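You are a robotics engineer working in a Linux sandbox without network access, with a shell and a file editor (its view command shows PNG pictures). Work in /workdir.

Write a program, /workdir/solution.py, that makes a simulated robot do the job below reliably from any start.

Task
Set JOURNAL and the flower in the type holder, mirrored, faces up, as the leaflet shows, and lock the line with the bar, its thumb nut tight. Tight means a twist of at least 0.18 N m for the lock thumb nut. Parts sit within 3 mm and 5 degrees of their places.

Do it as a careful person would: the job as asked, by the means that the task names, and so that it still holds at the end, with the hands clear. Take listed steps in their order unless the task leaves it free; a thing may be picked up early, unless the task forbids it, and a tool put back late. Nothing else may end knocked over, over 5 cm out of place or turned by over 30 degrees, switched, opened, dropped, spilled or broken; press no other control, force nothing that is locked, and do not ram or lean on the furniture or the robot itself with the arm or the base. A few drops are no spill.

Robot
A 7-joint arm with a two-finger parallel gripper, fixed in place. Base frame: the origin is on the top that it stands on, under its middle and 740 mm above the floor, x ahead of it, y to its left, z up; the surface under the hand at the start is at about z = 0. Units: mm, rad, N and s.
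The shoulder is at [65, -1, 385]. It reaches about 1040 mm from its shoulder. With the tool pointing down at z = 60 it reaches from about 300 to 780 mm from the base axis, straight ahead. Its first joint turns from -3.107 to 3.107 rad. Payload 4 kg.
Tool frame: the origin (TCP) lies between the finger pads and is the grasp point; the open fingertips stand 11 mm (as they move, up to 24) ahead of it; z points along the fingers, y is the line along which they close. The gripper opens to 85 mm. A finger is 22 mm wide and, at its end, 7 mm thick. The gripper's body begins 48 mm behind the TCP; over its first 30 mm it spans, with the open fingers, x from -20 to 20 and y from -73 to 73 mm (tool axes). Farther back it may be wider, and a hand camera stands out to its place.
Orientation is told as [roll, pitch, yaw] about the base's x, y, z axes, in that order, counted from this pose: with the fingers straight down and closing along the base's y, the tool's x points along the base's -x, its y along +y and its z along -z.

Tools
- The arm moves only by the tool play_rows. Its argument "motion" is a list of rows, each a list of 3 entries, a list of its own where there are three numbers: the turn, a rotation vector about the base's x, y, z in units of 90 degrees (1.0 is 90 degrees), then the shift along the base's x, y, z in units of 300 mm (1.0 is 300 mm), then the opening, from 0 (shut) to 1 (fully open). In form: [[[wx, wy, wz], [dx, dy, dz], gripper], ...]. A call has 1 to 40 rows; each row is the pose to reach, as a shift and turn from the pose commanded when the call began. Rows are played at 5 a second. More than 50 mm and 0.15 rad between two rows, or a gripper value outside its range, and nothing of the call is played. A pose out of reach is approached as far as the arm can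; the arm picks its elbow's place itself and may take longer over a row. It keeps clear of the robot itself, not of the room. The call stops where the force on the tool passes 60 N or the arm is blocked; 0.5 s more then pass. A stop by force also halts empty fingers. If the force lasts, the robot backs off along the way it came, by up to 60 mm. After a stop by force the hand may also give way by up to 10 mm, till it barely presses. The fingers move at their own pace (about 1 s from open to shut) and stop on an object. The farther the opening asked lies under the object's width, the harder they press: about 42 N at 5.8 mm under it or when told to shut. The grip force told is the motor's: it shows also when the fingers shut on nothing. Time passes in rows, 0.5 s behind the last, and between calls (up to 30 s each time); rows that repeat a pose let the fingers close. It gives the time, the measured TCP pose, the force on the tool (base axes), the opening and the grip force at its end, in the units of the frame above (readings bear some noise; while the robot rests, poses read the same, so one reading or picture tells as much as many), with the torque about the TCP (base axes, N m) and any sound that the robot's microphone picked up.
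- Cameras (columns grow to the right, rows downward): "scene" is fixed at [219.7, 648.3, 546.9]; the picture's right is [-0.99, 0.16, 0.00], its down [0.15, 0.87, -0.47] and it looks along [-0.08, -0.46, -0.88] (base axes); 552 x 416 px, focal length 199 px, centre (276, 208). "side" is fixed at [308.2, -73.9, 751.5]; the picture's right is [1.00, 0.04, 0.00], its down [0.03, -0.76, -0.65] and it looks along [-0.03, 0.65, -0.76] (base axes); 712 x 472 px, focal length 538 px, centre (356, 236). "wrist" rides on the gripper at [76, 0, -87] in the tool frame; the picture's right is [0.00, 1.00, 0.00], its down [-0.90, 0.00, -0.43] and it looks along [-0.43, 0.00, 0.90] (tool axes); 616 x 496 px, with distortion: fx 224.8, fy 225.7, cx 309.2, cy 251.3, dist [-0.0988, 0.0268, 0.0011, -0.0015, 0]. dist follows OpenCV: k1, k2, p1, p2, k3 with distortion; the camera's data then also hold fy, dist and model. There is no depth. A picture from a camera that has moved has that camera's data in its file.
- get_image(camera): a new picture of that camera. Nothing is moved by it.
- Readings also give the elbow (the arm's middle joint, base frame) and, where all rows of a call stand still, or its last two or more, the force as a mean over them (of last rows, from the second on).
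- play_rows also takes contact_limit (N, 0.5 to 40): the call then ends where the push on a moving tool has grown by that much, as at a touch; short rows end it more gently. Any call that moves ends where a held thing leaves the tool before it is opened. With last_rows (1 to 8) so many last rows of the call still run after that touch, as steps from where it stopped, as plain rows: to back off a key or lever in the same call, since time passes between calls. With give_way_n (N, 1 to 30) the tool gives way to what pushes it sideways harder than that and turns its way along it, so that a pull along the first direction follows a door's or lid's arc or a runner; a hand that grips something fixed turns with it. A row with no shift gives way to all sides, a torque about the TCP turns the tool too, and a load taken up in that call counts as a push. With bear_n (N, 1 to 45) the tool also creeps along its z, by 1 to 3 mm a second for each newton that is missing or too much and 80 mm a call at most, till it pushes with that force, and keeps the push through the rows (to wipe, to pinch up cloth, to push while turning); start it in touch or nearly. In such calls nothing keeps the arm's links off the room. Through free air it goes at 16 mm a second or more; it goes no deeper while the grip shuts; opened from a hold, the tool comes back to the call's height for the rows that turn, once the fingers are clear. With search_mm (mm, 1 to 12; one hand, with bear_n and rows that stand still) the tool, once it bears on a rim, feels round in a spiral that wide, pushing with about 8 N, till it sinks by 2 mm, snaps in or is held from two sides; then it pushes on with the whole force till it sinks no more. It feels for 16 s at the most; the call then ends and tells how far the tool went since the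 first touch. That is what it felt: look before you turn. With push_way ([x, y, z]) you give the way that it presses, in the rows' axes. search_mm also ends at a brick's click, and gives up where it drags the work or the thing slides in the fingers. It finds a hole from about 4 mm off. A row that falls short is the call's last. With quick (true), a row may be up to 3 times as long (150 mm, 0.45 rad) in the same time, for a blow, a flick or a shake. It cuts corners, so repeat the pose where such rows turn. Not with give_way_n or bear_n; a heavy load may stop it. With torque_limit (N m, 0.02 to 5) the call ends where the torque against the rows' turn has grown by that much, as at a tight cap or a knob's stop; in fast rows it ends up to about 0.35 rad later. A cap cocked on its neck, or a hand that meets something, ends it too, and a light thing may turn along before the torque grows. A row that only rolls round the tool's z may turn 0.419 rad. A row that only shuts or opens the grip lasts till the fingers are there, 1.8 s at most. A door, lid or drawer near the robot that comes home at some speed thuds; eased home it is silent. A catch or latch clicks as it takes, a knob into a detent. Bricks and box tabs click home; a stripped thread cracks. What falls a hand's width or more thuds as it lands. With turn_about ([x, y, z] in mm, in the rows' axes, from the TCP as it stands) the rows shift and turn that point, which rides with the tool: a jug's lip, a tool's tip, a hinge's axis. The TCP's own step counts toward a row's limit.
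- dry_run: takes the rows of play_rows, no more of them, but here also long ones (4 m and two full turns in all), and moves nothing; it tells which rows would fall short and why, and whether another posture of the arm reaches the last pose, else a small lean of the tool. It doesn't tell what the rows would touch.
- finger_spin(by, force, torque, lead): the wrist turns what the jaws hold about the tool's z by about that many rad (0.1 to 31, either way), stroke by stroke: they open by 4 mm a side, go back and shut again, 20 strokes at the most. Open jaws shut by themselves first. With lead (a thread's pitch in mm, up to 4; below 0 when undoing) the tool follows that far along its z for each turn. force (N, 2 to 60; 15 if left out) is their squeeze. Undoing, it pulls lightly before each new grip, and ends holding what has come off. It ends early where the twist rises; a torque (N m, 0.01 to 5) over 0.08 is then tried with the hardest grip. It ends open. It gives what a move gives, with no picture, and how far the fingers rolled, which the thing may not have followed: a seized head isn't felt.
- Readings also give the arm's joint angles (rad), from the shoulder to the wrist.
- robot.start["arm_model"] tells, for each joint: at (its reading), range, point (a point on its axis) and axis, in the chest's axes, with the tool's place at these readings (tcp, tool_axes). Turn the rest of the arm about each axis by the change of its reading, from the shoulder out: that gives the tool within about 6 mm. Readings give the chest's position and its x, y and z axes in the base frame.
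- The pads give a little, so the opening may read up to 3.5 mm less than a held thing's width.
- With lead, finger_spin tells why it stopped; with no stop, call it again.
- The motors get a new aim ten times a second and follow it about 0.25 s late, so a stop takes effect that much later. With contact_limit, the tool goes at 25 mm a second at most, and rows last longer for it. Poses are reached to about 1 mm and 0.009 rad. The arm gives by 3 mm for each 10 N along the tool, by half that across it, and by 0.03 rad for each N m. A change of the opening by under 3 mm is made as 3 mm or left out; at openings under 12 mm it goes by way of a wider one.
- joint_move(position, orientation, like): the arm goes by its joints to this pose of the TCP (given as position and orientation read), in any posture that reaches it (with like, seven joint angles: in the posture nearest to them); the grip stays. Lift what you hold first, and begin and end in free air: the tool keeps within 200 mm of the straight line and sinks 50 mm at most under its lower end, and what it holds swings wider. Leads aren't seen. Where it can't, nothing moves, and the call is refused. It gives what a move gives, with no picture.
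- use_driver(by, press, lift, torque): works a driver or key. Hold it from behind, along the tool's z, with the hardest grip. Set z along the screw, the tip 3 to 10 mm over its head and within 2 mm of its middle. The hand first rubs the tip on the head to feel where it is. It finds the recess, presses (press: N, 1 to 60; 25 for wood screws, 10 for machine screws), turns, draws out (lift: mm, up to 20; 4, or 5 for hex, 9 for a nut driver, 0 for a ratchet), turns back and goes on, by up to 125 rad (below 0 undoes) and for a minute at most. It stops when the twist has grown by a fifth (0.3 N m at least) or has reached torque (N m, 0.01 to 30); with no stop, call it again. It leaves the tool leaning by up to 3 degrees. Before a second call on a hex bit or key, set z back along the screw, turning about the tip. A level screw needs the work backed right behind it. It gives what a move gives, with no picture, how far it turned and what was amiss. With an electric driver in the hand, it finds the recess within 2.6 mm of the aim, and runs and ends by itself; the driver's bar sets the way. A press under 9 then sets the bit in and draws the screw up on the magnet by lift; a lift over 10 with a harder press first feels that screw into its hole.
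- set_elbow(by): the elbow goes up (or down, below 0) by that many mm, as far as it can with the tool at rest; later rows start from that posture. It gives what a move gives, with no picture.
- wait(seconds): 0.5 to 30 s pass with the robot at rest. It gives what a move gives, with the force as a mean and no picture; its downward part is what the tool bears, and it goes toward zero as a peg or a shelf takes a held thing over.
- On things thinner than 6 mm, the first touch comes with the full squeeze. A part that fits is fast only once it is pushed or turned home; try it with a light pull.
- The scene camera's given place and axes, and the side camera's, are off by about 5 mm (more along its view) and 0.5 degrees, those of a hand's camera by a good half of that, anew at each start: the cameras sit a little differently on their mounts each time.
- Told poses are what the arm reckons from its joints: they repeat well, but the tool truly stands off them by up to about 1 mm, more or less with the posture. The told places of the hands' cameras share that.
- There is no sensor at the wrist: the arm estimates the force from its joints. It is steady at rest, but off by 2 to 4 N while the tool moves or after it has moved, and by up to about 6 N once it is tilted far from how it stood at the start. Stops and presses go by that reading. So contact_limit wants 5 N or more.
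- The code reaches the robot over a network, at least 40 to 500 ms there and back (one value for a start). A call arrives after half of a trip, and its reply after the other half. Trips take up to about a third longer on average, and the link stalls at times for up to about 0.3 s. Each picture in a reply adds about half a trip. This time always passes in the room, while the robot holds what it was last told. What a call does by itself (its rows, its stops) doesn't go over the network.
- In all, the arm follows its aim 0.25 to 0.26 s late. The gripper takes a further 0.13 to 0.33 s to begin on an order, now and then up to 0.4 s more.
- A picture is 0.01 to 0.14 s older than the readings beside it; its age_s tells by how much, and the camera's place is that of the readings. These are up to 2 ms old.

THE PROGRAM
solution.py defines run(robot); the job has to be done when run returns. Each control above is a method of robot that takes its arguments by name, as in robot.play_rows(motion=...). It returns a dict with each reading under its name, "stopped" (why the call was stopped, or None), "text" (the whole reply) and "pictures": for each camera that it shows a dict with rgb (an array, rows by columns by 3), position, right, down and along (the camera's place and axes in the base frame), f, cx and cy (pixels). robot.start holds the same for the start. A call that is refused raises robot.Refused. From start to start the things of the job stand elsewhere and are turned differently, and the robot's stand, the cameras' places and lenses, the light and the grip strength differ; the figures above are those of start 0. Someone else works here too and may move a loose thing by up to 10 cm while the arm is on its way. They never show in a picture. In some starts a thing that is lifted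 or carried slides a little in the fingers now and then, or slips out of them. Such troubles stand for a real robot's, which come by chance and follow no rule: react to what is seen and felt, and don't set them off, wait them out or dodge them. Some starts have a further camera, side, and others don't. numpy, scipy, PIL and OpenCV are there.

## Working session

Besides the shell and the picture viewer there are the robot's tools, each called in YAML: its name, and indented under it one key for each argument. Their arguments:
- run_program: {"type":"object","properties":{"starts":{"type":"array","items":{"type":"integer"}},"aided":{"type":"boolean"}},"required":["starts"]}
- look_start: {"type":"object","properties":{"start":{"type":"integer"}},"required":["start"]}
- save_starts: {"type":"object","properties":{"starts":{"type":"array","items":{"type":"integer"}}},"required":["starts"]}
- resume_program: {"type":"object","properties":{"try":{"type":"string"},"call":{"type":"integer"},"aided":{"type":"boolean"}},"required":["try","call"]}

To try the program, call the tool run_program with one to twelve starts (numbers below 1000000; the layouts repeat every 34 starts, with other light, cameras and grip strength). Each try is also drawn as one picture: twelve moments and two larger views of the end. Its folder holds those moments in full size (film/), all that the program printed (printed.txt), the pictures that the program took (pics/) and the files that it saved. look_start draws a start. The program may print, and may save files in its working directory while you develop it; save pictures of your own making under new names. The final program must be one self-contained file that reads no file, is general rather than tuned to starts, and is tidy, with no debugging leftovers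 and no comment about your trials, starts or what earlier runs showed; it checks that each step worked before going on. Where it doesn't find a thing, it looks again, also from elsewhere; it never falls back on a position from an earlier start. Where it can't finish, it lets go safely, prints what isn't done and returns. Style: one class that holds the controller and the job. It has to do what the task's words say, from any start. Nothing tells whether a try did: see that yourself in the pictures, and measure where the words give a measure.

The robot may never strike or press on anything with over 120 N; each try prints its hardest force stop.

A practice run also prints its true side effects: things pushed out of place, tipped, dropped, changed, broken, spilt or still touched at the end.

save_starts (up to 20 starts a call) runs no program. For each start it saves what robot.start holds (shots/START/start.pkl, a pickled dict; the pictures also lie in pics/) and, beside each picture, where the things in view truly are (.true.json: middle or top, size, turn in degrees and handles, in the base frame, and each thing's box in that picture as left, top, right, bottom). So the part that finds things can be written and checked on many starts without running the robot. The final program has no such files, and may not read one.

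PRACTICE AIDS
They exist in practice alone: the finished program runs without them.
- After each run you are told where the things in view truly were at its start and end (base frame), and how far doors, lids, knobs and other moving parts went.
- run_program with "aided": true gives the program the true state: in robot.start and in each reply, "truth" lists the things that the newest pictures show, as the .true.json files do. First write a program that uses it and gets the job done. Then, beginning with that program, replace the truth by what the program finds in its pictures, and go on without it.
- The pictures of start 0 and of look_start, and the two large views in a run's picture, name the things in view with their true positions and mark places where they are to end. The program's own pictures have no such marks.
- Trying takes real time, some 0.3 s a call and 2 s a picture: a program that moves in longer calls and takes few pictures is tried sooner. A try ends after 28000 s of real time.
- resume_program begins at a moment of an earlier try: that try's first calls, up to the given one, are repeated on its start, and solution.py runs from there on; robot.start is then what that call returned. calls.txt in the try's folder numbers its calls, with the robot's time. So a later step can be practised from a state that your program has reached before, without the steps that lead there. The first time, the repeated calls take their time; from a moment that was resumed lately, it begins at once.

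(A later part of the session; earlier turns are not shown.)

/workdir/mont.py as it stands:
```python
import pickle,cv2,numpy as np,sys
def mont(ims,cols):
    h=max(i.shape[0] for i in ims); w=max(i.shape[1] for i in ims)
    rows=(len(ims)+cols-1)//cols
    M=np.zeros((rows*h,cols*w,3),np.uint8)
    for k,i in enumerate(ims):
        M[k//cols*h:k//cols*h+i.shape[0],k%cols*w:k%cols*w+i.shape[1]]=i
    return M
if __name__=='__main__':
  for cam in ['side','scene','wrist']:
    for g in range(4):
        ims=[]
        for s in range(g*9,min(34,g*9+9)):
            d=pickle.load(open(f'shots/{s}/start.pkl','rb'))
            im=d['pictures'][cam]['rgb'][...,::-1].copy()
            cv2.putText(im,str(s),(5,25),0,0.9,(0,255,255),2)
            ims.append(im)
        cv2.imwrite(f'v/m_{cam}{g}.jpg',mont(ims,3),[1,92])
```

View /workdir/runs/003_start1/film.png

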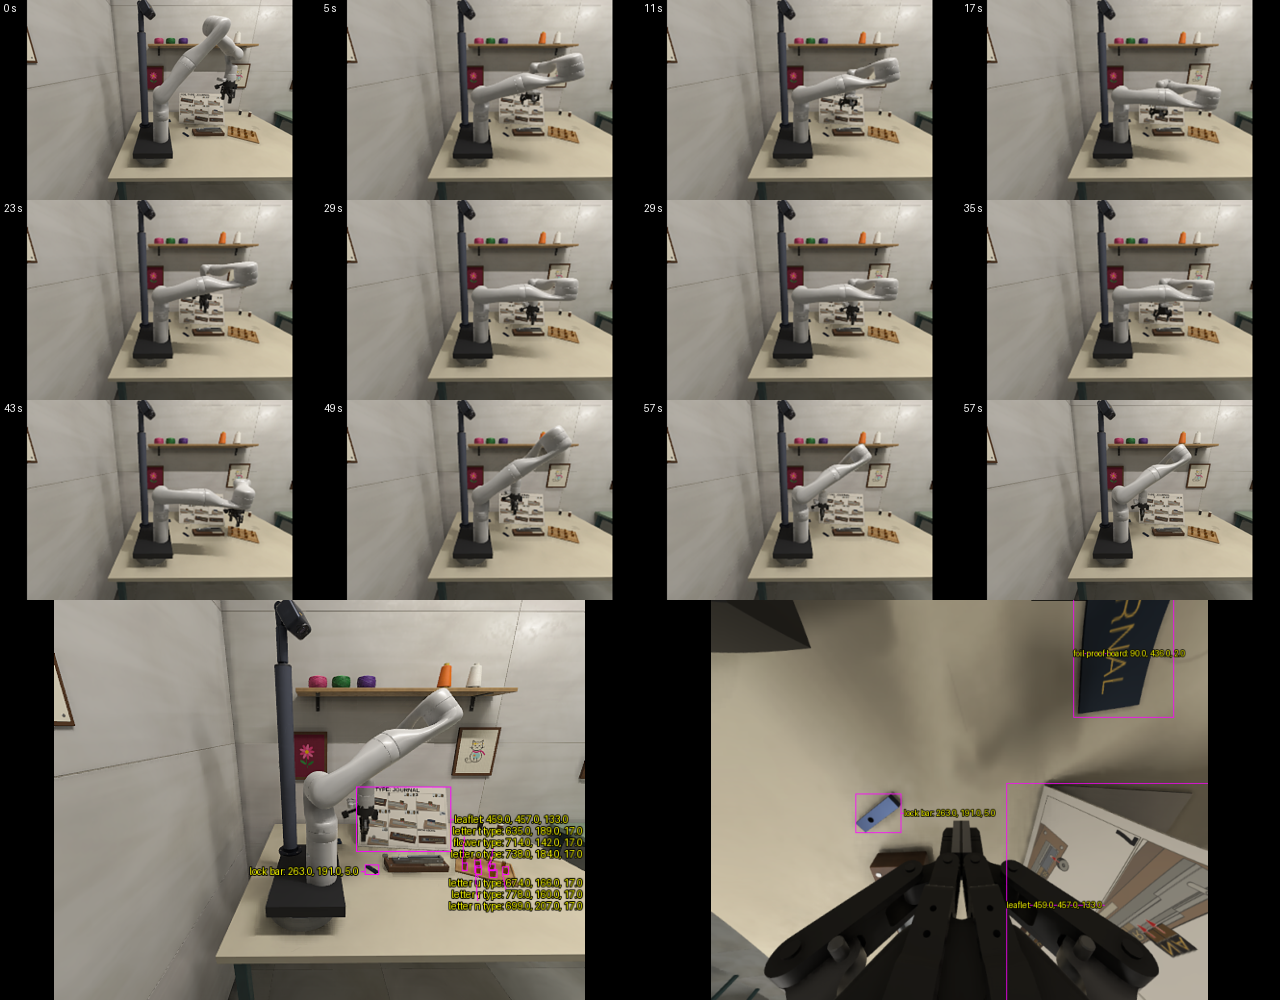

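```bash
cd /workdir; cat > show.py <<'E'
import pickle,cv2,numpy as np,sys
from mont import mont
# show.py out scale cols files...
out,sc,cols=sys.argv[1],float(sys.argv[2]),int(sys.argv[3])
ims=[]
for f in sys.argv[4:]:
    if f.endswith('.pkl'):
        d=pickle.load(open(f,'rb')); p=list(d['pictures'].values())[0]; im=p['rgb'][...,::-1]
    else: im=cv2.imread(f)
    im=cv2.resize(im[:360] if im.shape[0]==496 else im,None,fx=sc,fy=sc,interpolation=cv2.INTER_CUBIC)
    cv2.putText(im,f.split('/')[-1],(5,20),0,0.6,(0,255,255),1); ims.append(im)
cv2.imwrite('v/'+out,mont(ims,cols))
E
R=runs/003_start1; python3 show.py a.jpg 1.6 2 $R/leaf{0,1,2,3,4,5}.pkl;  python3 show.py b.jpg 1.6 2 $R/hold{1,2,3,4,6,7}.pkl
```

```text
(no output)
```

View /workdir/v/a.jpg

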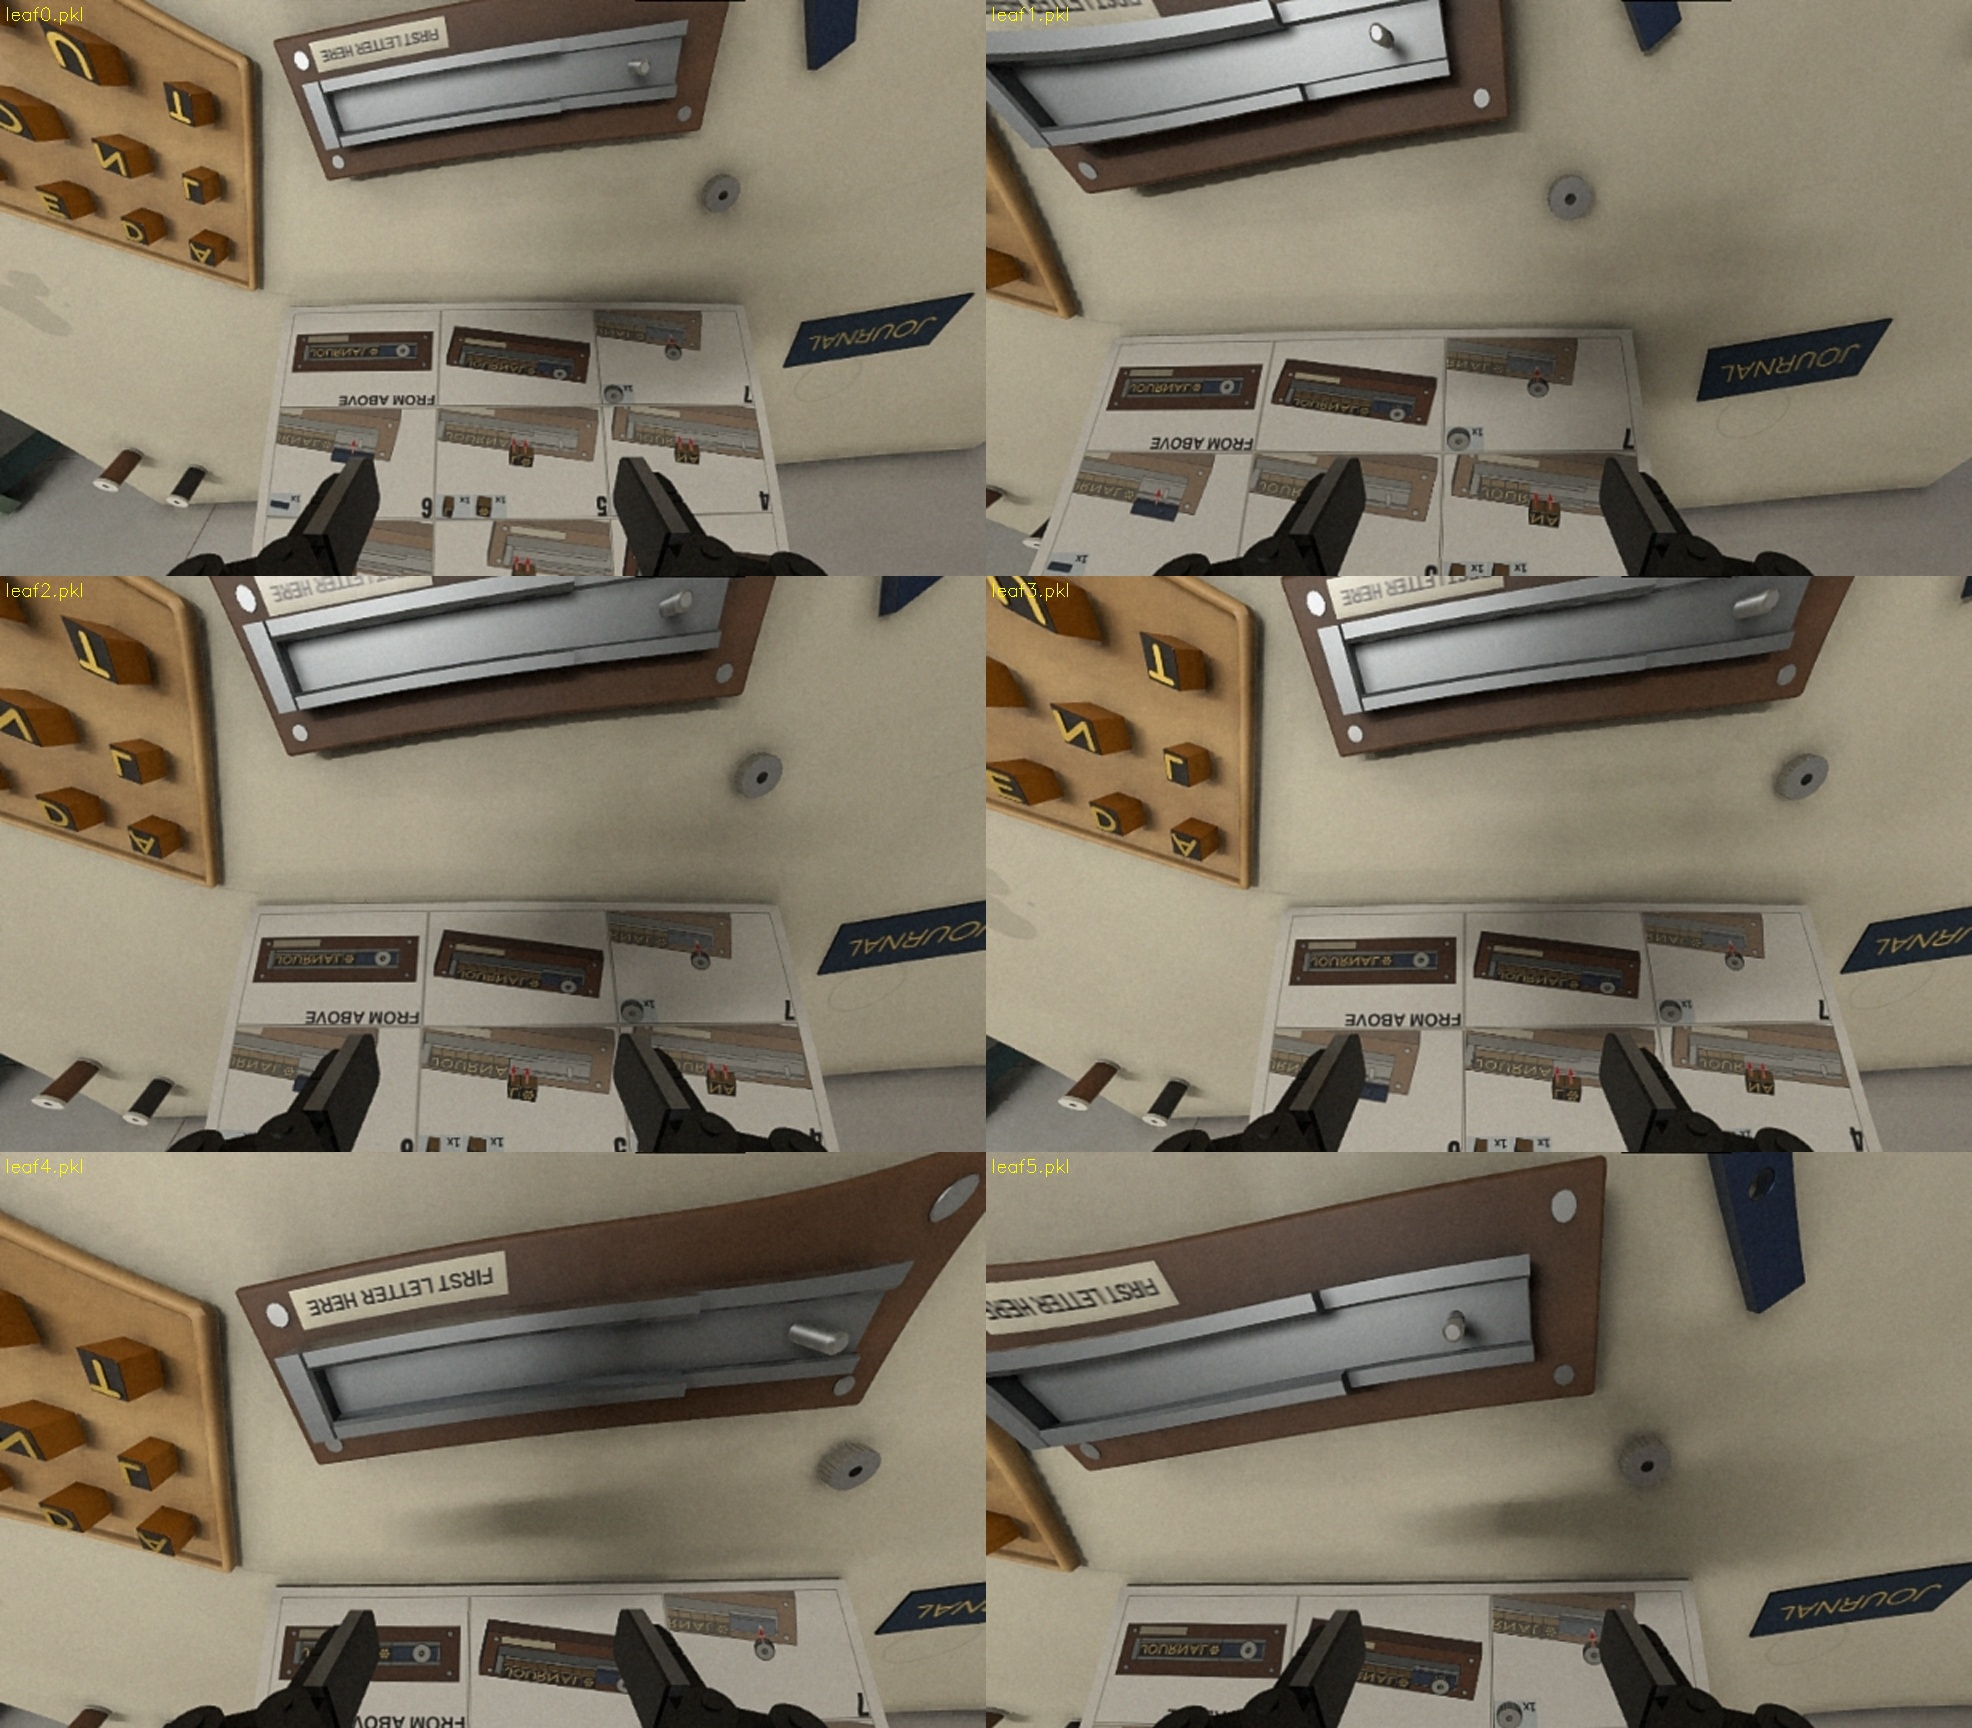

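View /workdir/v/b.jpg

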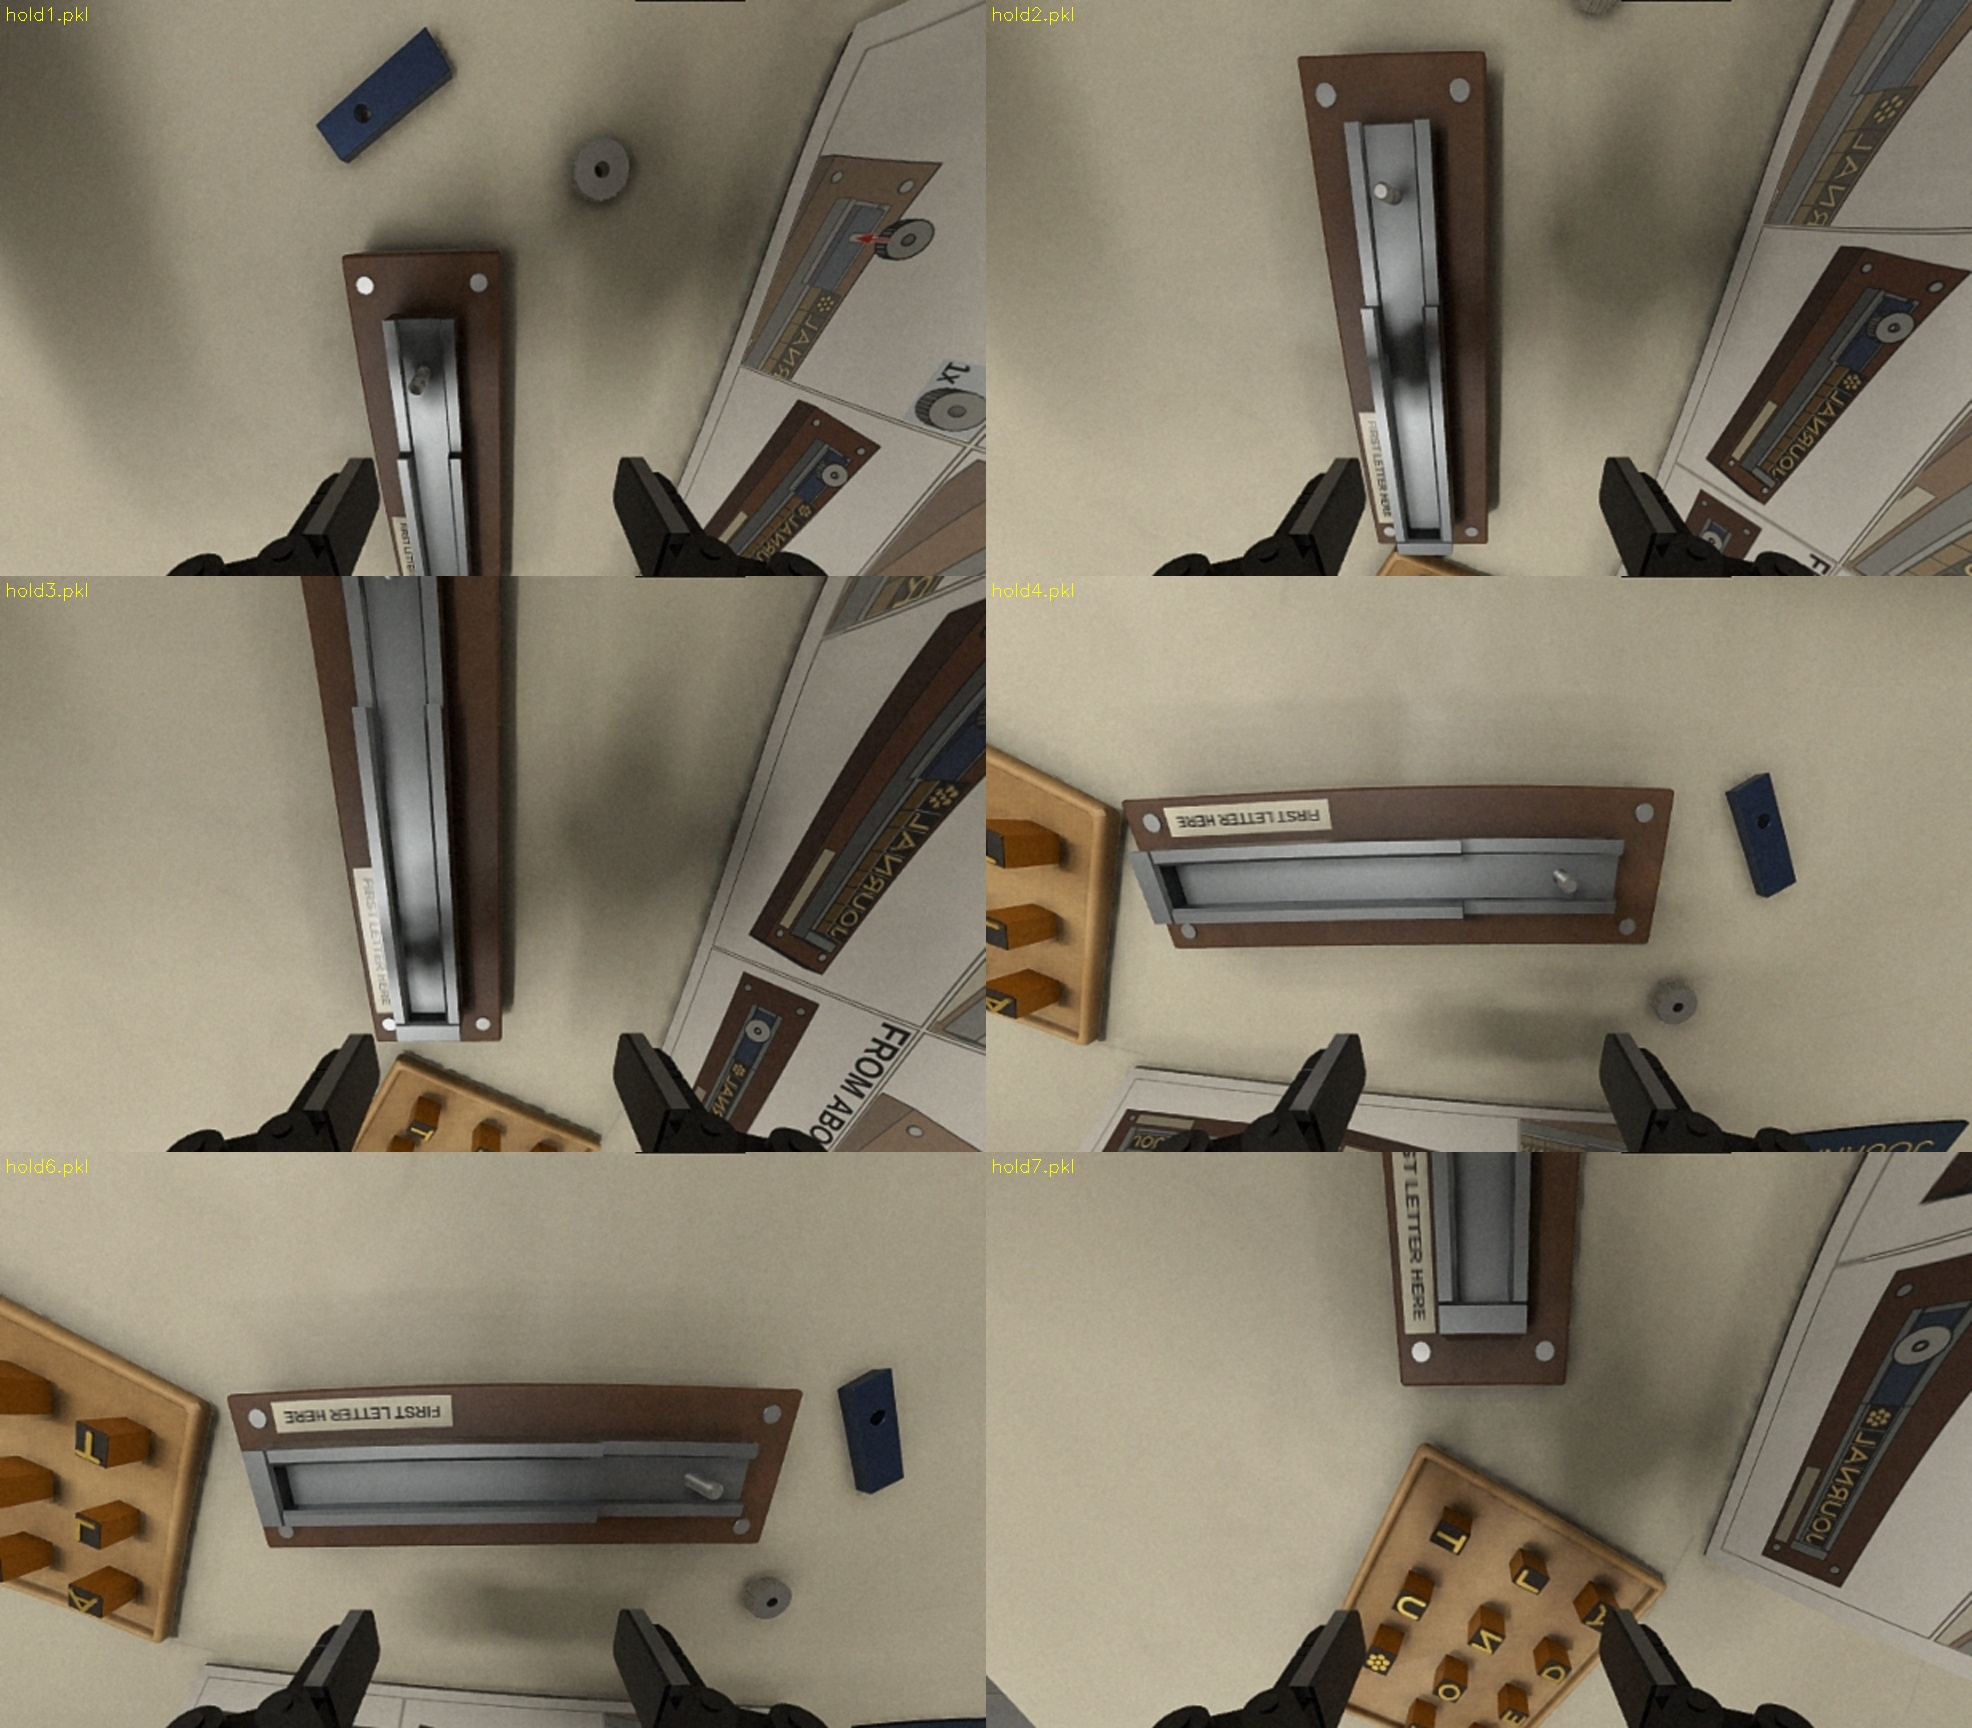

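```bash
cd /workdir; cat > geo.py <<'E'
import numpy as np, cv2, pickle, json
from scipy.spatial.transform import Rotation as Rot
def Rz(a): c,s=np.cos(a),np.sin(a); return np.array([[c,-s,0],[s,c,0],[0,0,1.]])
class Cam:
    def __init__(s,p):
        s.rgb=p['rgb']; s.c=np.array(p['position'],float)
        M=np.array([p['right'],p['down'],p['along']],float).T
        U,_,V=np.linalg.svd(M); s.R=U@V
        s.fx=p['f']; s.fy=p.get('fy',p['f']); s.cx=p['cx']; s.cy=p['cy']; s.d=np.array(p.get('dist',[0]*5),float)
    def proj(s,P):
        Q=(np.asarray(P,float)-s.c)@s.R
        x=Q[...,0]/Q[...,2]; y=Q[...,1]/Q[...,2]; r=x*x+y*y; k1,k2,p1,p2,k3=s.d
        f=1+r*(k1+r*(k2+r*k3))
        return np.stack([s.fx*(x*f+2*p1*x*y+p2*(r+2*x*x))+s.cx, s.fy*(y*f+p1*(r+2*y*y)+2*p2*x*y)+s.cy],-1)
    def ray(s,uv):
        uv=np.asarray(uv,float); xd=(uv[...,0]-s.cx)/s.fx; yd=(uv[...,1]-s.cy)/s.fy; x,y=xd.copy(),yd.copy(); k1,k2,p1,p2,k3=s.d
        for _ in range(25):
            r=x*x+y*y; f=1+r*(k1+r*(k2+r*k3))
            x,y=(xd-2*p1*x*y-p2*(r+2*x*x))/f,(yd-p1*(r+2*y*y)-2*p2*x*y)/f
        return np.stack([x,y,np.ones_like(x)],-1)@s.R.T
    def at(s,uv,z):
        r=s.ray(uv); return s.c+r*((z-s.c[2])/r[...,2])[...,None]
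    def rect(s,o,ex,ey,xr,yr,res,im=None):
        X,Y=np.meshgrid(np.arange(xr[0],xr[1],res),np.arange(yr[1],yr[0],-res))
        uv=s.proj(np.asarray(o,float)+X[...,None]*ex+Y[...,None]*ey).astype(np.float32)
        return cv2.remap(s.rgb if im is None else im,uv[...,0],uv[...,1],cv2.INTER_CUBIC)
def load(f,c='wrist'):
    d=pickle.load(open(f,'rb')); k=Cam(d['pictures'][c]); k.data=d; return k
def truth(s):
    T={}
    for c in ['scene','wrist','side']:
        try:
            for t in json.load(open(f'shots/{s}/pics/000_{c}.true.json'))['things']: T[t['name']]=t
        except FileNotFoundError: pass
    return T
E
python3 -c "
from geo import *
from mont import mont
ims=[]
for f in ['runs/003_start1/hold7.pkl','runs/003_start1/hold3.pkl','shots/1/start.pkl']:
    k=load(f); R=Rz(np.radians(-7)); ey=np.array([0,193,265.]); ey/=np.linalg.norm(ey)
    ims.append(k.rect([459,457,133],R[:,0],R@ey,(-90,220),(-170,10),0.33)[...,::-1])
k=load('shots/12/start.pkl','side'); R=Rz(np.radians(-10))
ims.append(k.rect([539,492,133],R[:,0],R@ey,(-220,220),(-170,170),0.62)[...,::-1])
cv2.imwrite('v/a.jpg',mont(ims,2))
for s in range(34):
    d=pickle.load(open(f'shots/{s}/start.pkl','rb')); T=truth(s)
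    r=lambda n:(int(np.hypot(T[n]['centre'][0]-60,T[n]['centre'][1])),int(np.degrees(np.arctan2(T[n]['centre'][1],T[n]['centre'][0]-60))))
    print(s,d['joint angles'],d['chest position'],np.round(d['chest axes'][0],2),'J',r('letter j type'),T['letter j type']['yaw'],'bar',r('lock bar'),'nut',r('lock thumb nut'))
"
```

```text
0 [1.347, 0.419, -0.084, 1.625, 0.038, 1.098, 1.7] [0.1, 0.0, 384.9] [1. 0. 0.] J (787, 65) 30.0 bar (247, 70) nut (278, 86)
1 [0.035, 0.684, -0.62, 1.388, 0.405, 1.197, 2.447] [0.1, -0.1, 384.8] [1. 0. 0.] J (769, 15) -30.0 bar (278, 43) nut (367, 50)
2 [0.475, 0.368, -0.262, 1.85, 0.117, 0.937, 2.351] [0.1, -0.0, 384.8] [1. 0. 0.] J (735, 15) -15.0 bar (337, 60) nut (196, 10)
3 [0.716, 0.464, -0.15, 1.761, 0.084, 0.922, 2.239] [0.1, 0.0, 384.8] [1. 0. 0.] J (810, 21) -7.0 bar (408, 11) nut (560, 34)
4 [-0.175, 0.457, -0.829, 1.66, 0.363, 1.183, 2.4] [0.1, 0.0, 384.9] [1. 0. 0.] J (679, 16) -29.0 bar (334, 28) nut (434, 55)
5 [0.38, 0.679, 0.866, 1.578, -0.553, 1.147, -2.532] [0.1, 0.0, 384.9] [1. 0. 0.] J (815, 13) -29.0 bar (282, 50) nut (457, 36)
6 [0.162, 0.579, 0.764, 1.539, -0.421, 1.192, -2.464] [0.1, 0.0, 384.7] [1. 0. 0.] J (721, 17) -17.0 bar (505, 51) nut (234, 61)
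7 [1.297, 0.538, -0.023, 1.398, 0.012, 1.206, 1.82] [0.1, 0.0, 384.7] [1. 0. 0.] J (779, 23) 5.0 bar (352, 67) nut (402, 26)
8 [1.314, 0.564, -0.042, 1.538, 0.026, 1.04, 1.784] [-0.2, -0.0, 384.8] [1. 0. 0.] J (751, 23) -15.0 bar (486, 42) nut (288, 7)
9 [0.799, 0.466, -0.131, 1.6, 0.066, 1.077, 2.196] [-0.2, -0.1, 384.8] [1. 0. 0.] J (724, 28) 34.0 bar (483, 43) nut (330, 19)
10 [0.054, 0.435, -0.613, 1.691, 0.274, 1.101, 2.393] [0.1, 0.0, 384.7] [1. 0. 0.] J (654, 18) 32.0 bar (346, 61) nut (583, 36)
11 [-0.342, 0.363, -0.806, 1.656, 0.276, 1.241, 2.62] [0.1, 0.1, 385.0] [1. 0. 0.] J (743, 52) 40.0 bar (452, 48) nut (274, 47)
12 [0.627, 0.363, -0.166, 1.62, 0.063, 1.164, 2.335] [-0.1, -0.0, 384.8] [1. 0. 0.] J (606, 11) 5.0 bar (279, 16) nut (342, 47)
13 [0.051, 0.487, -0.595, 1.698, 0.305, 1.049, 2.398] [-0.0, -0.1, 384.7] [1. 0. 0.] J (761, 10) -36.0 bar (379, 55) nut (186, 15)
14 [0.508, 0.443, -0.234, 1.754, 0.122, 0.958, 2.354] [-0.0, -0.2, 384.8] [1. 0. 0.] J (371, -16) -126.0 bar (682, 40) nut (512, 29)
15 [-0.456, 0.665, -1.002, 1.642, 0.599, 1.171, 2.449] [0.0, 0.0, 384.8] [1. 0. 0.] J (598, 22) 33.0 bar (450, 51) nut (561, 43)
16 [0.002, 0.555, -0.663, 1.407, 0.344, 1.297, 2.457] [0.1, -0.1, 384.8] [1. 0. 0.] J (706, -8) 24.0 bar (490, -15) nut (219, -24)
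17 [0.372, 0.419, 0.894, 1.71, -0.351, 1.182, -2.527] [0.0, -0.1, 384.8] [1. 0. 0.] J (755, 15) 31.0 bar (377, 52) nut (520, 38)
18 [0.998, 0.522, 0.066, 1.388, -0.035, 1.232, 2.213] [0.0, 0.1, 384.8] [1. 0. 0.] J (675, 10) -37.0 bar (496, 47) nut (355, 69)
19 [0.515, 0.466, -0.22, 1.381, 0.101, 1.306, 2.403] [-0.0, 0.1, 384.7] [1. 0. 0.] J (770, 18) 12.0 bar (358, 63) nut (291, 14)
20 [-0.62, 0.571, -1.299, 1.656, 0.562, 1.353, 2.374] [-0.0, 0.2, 384.8] [1. 0. 0.] J (781, 21) -19.0 bar (528, 38) nut (332, 5)
21 [0.148, 0.449, -0.485, 1.857, 0.264, 0.897, 2.384] [-0.0, -0.1, 384.8] [1. 0. 0.] J (677, 8) 27.0 bar (284, 14) nut (197, 21)
22 [-0.03, 0.496, 0.635, 1.4, -0.293, 1.339, -2.466] [-0.1, -0.2, 384.8] [1. 0. 0.] J (675, 7) 3.0 bar (276, 13) nut (331, -1)
23 [-0.01, 0.415, -0.623, 1.901, 0.302, 0.918, 2.384] [0.1, 0.0, 384.8] [1. 0. 0.] J (767, 17) 13.0 bar (492, 56) nut (378, 17)
24 [0.901, 0.55, -0.154, 1.412, 0.087, 1.183, 2.079] [0.0, -0.0, 384.8] [1. 0. 0.] J (728, 27) -10.0 bar (246, 38) nut (410, 64)
25 [-0.155, 0.527, 0.496, 1.506, -0.262, 1.175, -2.445] [-0.1, -0.1, 385.0] [1. 0. 0.] J (780, 18) 17.0 bar (319, 50) nut (387, 62)
26 [0.384, 0.52, -0.347, 1.431, 0.182, 1.222, 2.393] [-0.1, -0.1, 384.9] [1. 0. 0.] J (773, 13) 2.0 bar (368, 52) nut (461, 40)
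27 [-0.002, 0.621, -0.674, 1.518, 0.41, 1.147, 2.391] [0.0, 0.1, 384.8] [1. 0. 0.] J (755, 2) -34.0 bar (307, 5) nut (423, 42)
28 [-0.003, 0.574, -0.672, 1.445, 0.365, 1.248, 2.435] [0.1, 0.1, 384.7] [1. 0. 0.] J (795, 27) -1.0 bar (542, 44) nut (140, 44)
29 [-0.559, 0.77, -1.0, 1.566, 0.682, 1.187, 2.564] [0.2, -0.0, 384.7] [1. 0. 0.] J (726, 19) 13.0 bar (434, 45) nut (402, 15)
30 [-0.353, 0.363, -0.812, 1.656, 0.276, 1.241, 2.627] [0.1, -0.1, 384.8] [1. 0. 0.] J (680, 17) -4.0 bar (440, 67) nut (362, 55)
31 [0.782, 0.424, -0.122, 1.475, 0.054, 1.246, 2.231] [-0.1, 0.0, 384.7] [1. 0. 0.] J (677, 22) 6.0 bar (312, 54) nut (192, 47)
32 [0.976, 0.347, -0.08, 1.662, 0.03, 1.134, 2.077] [0.1, 0.1, 384.8] [1. 0. 0.] J (763, 14) -32.0 bar (422, 53) nut (287, 27)
33 [-0.906, 0.405, 0.082, 1.593, -0.037, 1.147, -2.143] [-0.2, -0.0, 384.7] [1. 0. 0.] J (788, -71) -94.0 bar (233, -65) nut (479, -45)
```

View /workdir/v/a.jpg

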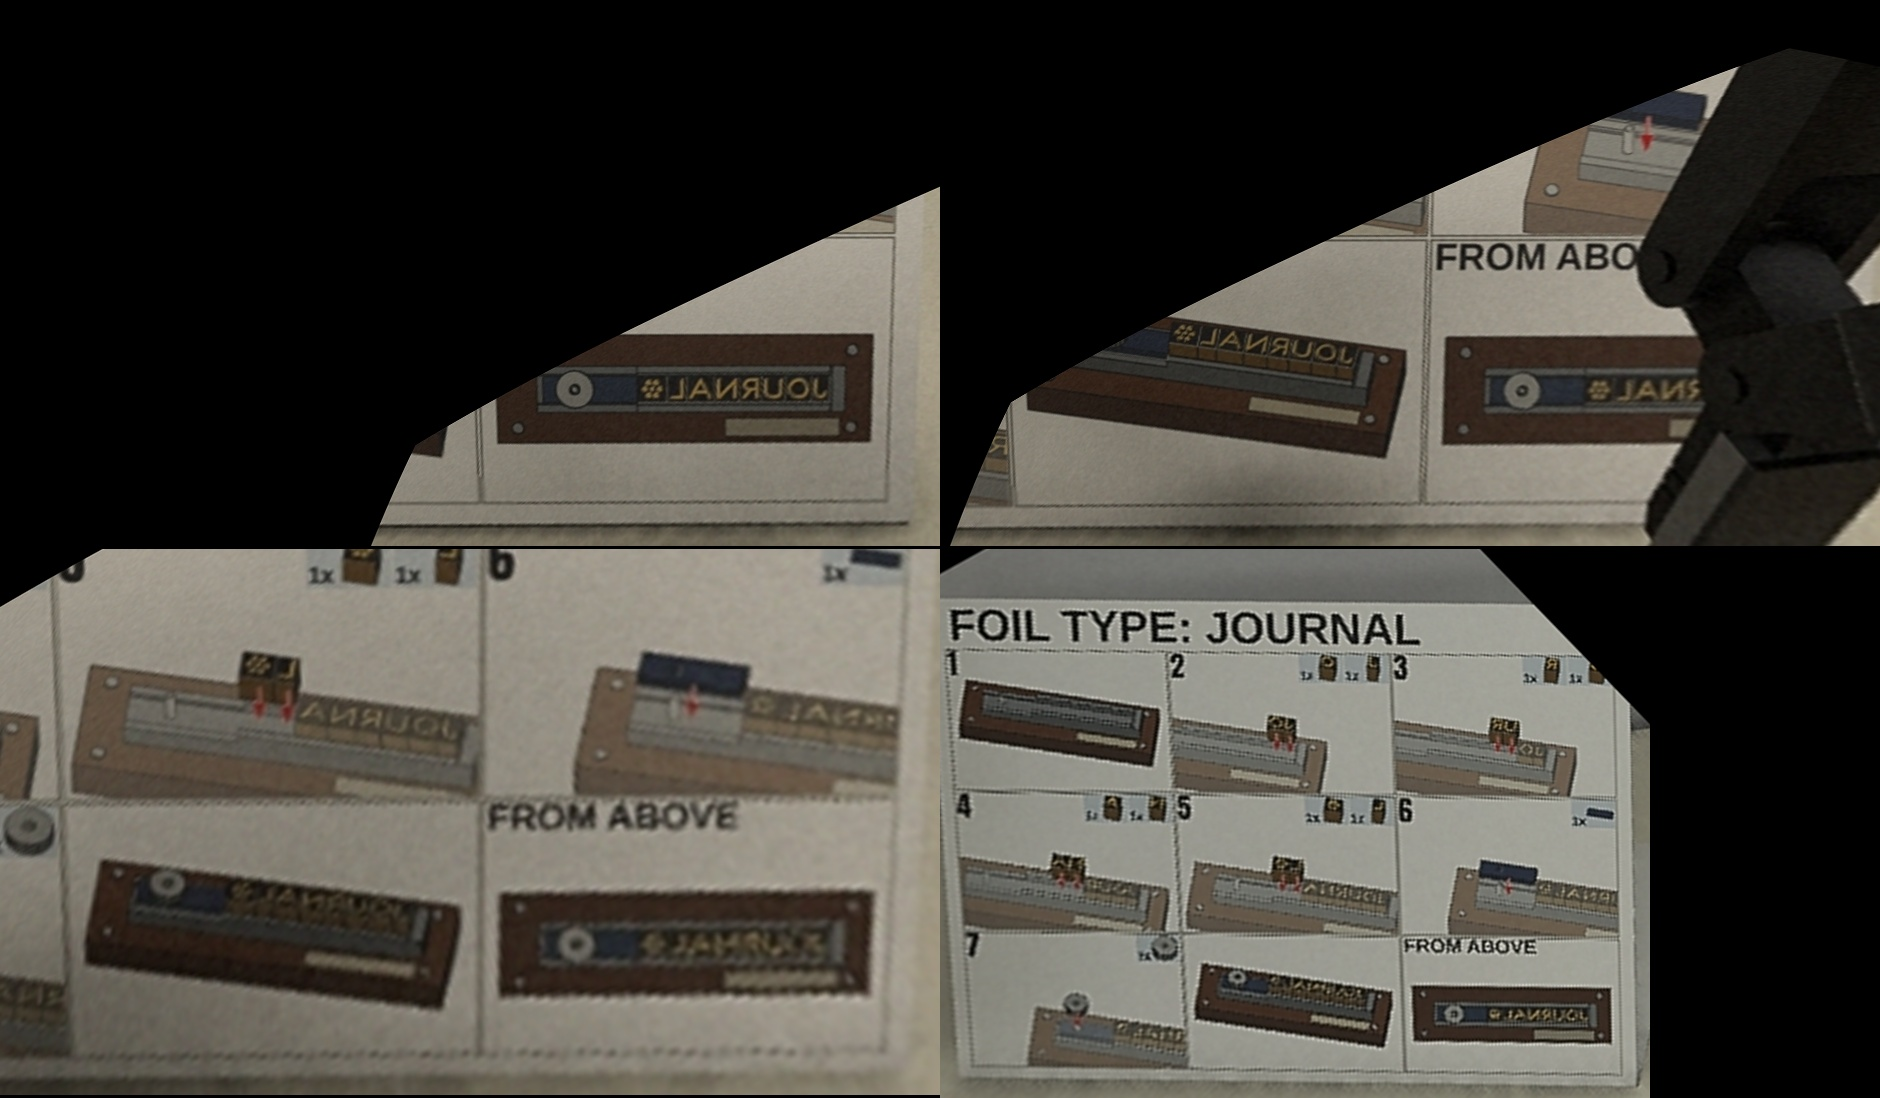

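```bash
cd /workdir; python3 -c "
from geo import *
from lib0 import *
for s in range(0,34,3):
    k=load(f'shots/{s}/start.pkl'); d=k.data; R=Rof(d['orientation'])
    print(s,np.round(R.T@(k.c-d['position']),1),np.round(Rot.from_matrix(R.T@k.R).as_euler('ZXY',degrees=True),2),k.fx,k.fy,k.cx,k.cy,k.d)
"
cat > lib0.py <<'E'
import numpy as np, pickle, time
from scipy.spatial.transform import Rotation as Rot
R0=np.diag([-1.,1.,-1.])
def Rof(o): return Rot.from_euler('xyz',o).as_matrix()@R0
def ori(yaw,pitch=0.): return Rot.from_euler('z',yaw).as_matrix()@Rot.from_euler('y',pitch).as_matrix()@R0
def Rz(a): return Rot.from_euler('z',a).as_matrix()
class Arm:
    def __init__(s,robot):
        s.r=robot; s.last=robot.start; s.g=s.last['opening']/85 if s.last['opening']<84 else 1.; s.sync(); s.n=0; s.log=[]
    def sync(s):
        s.p=np.array(s.last['position'],float); s.R=Rof(s.last['orientation'])
    def go(s,p,R=None,g=None,step=40,astep=0.14,hold=1,**kw):
        p=np.array(p,float); R=s.R if R is None else R
        if g is not None: s.g=g
        w=Rot.from_matrix(R@s.R.T).as_rotvec(); d=p-s.p
        n=int(max(1,np.ceil(np.linalg.norm(d)/step),np.ceil(np.linalg.norm(w)/astep)))
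        rows=[[list(w*k/n/(np.pi/2)),list(d*k/n/300),s.g] for k in list(range(1,n+1))+[n]*hold]
        s.last=s.r.play_rows(motion=rows,**kw)
        s.sync()
        if s.last['stopped'] or np.linalg.norm(s.p-p)>3: print('STOP',p,s.last['text'])
        print('go',np.round(p,1),'err',np.round(s.p-p,1),np.round(Rot.from_matrix(s.R@R.T).as_rotvec(),3),s.last['joint angles'],s.last['wrist_force'],s.last['opening'],s.last['gripper_force'])
        return s.last
    def snap(s,name,cam='wrist'):
        r=s.r.get_image(camera=cam)
        r=dict(r); r['arm']={k:v for k,v in s.last.items() if k!='pictures'}
        pickle.dump(r,open(name+'.pkl','wb'))
        return r
E
cat lib0.py > solution.py; cat >> solution.py <<'E'
def run(robot):
    a=Arm(robot); pi=np.pi
    a.go([470,150,300],ori(-1.5))
    a.go([470,150,300],ori(-3.1))
    r=robot.set_elbow(by=200); print(r['text']); a.last=r; a.sync()
    a.go([450,150,400],ori(-3.1)); a.snap('top')
    i=0
    for (x,y,z,yaw,pitch) in [(470,225,200,pi,0),(400,225,130,pi,0),(400,225,90,pi,0),(450,225,90,pi,0),(500,225,90,pi,0),(350,225,90,pi,0),(400,195,90,pi,0),(400,250,90,pi,0),(470,190,100,-pi/2,0),(420,170,100,-2.2,0),(520,170,100,-1,0),(470,250,110,2.2,0),(400,240,100,1.5,0),(500,240,100,1.5,0),(450,225,150,pi,0.3)]:
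        a.go([x,y,z],ori(yaw,pitch)); a.snap(f'h{i}'); i+=1
    a.go([400,225,150],ori(pi))
    for j,(x,y,z,yaw) in enumerate([(263,191,80,pi),(263,191,50,np.radians(122)),(340,285,50,pi)]):
        a.go([x,y,z+40],ori(yaw));a.go([x,y,z],ori(yaw)); a.snap(f'b{j}'); a.go([x,y,z+40],ori(yaw))
    a.go([400,225,150],ori(pi))
    y=pi-np.radians(30)
    for j,(x,yy,z) in enumerate([(660,220,150),(660,220,90),(635,189,70),(683,255,70),(700,207,70),(700,160,70)]):
        a.go([x,yy,z],ori(y)); a.snap(f'c{j}')
    a.go([600,100,120],ori(pi))
    for g in [1,0.6,0.4,0.3,0.2,0.]:
        a.go([600,100,120],ori(pi),g=g,hold=6); a.snap(f'g{int(g*100)}')
    p=np.array([600,100,120.])
    for d in [(0.2,0,0),(0.4,0,0),(0.6,0,0),(0.3,0,0),(0,0,0),(0,0.3,0),(0,0.6,0),(0,0,0),(0,0,-0.5),(0,0,-1),(0,0,0),(0,0,0),(0,0,-20),(0,0,0)]:
        a.go(p+d,ori(pi))
E
```

```text
0 [ 76.7  -0.3 -87. ] [ 90.07 -25.49   0.1 ] 224.8 225.7 309.2 251.3 [-0.0988  0.0268  0.0011 -0.0015  0.    ]
3 [ 76.6  -0.1 -86.8] [ 9.001e+01 -2.543e+01  4.000e-02] 224.8 225.7 309.2 251.3 [-0.0988  0.0268  0.0011 -0.0015  0.    ]
6 [ 75.6   0.1 -87.2] [ 9.011e+01 -2.547e+01  1.000e-02] 224.8 225.7 309.2 251.3 [-0.0988  0.0268  0.0011 -0.0015  0.    ]
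9 [ 76.   -0.3 -87. ] [ 8.997e+01 -2.554e+01 -3.000e-02] 224.8 225.7 309.2 251.3 [-0.0988  0.0268  0.0011 -0.0015  0.    ]
12 [ 76.4  -0.3 -87.1] [ 9.000e+01 -2.547e+01  3.000e-02] 224.8 225.7 309.2 251.3 [-0.0988  0.0268  0.0011 -0.0015  0.    ]
15 [ 76.4  -0.3 -86.8] [ 8.998e+01 -2.552e+01  1.000e-02] 224.8 225.7 309.2 251.3 [-0.0988  0.0268  0.0011 -0.0015  0.    ]
18 [ 76.2  -0.5 -86.7] [ 8.989e+01 -2.550e+01 -4.000e-02] 224.8 225.7 309.2 251.3 [-0.0988  0.0268  0.0011 -0.0015  0.    ]
21 [ 76.7   0.1 -87.3] [ 8.99e+01 -2.54e+01 -1.00e-02] 224.8 225.7 309.2 251.3 [-0.0988  0.0268  0.0011 -0.0015  0.    ]
24 [ 76.2  -0.3 -87.1] [ 9.006e+01 -2.553e+01 -2.000e-02] 224.8 225.7 309.2 251.3 [-0.0988  0.0268  0.0011 -0.0015  0.    ]
27 [ 76.6  -0.4 -87.1] [ 9.004e+01 -2.561e+01  5.000e-02] 224.8 225.7 309.2 251.3 [-0.0988  0.0268  0.0011 -0.0015  0.    ]
30 [ 75.4  -0.3 -87.2] [ 8.993e+01 -2.550e+01 -6.000e-02] 224.8 225.7 309.2 251.3 [-0.0988  0.0268  0.0011 -0.0015  0.    ]
33 [ 76.   -0.2 -87.1] [ 9.008e+01 -2.543e+01  4.000e-02] 224.8 225.7 309.2 251.3 [-0.0988  0.0268  0.0011 -0.0015  0.    ]
```

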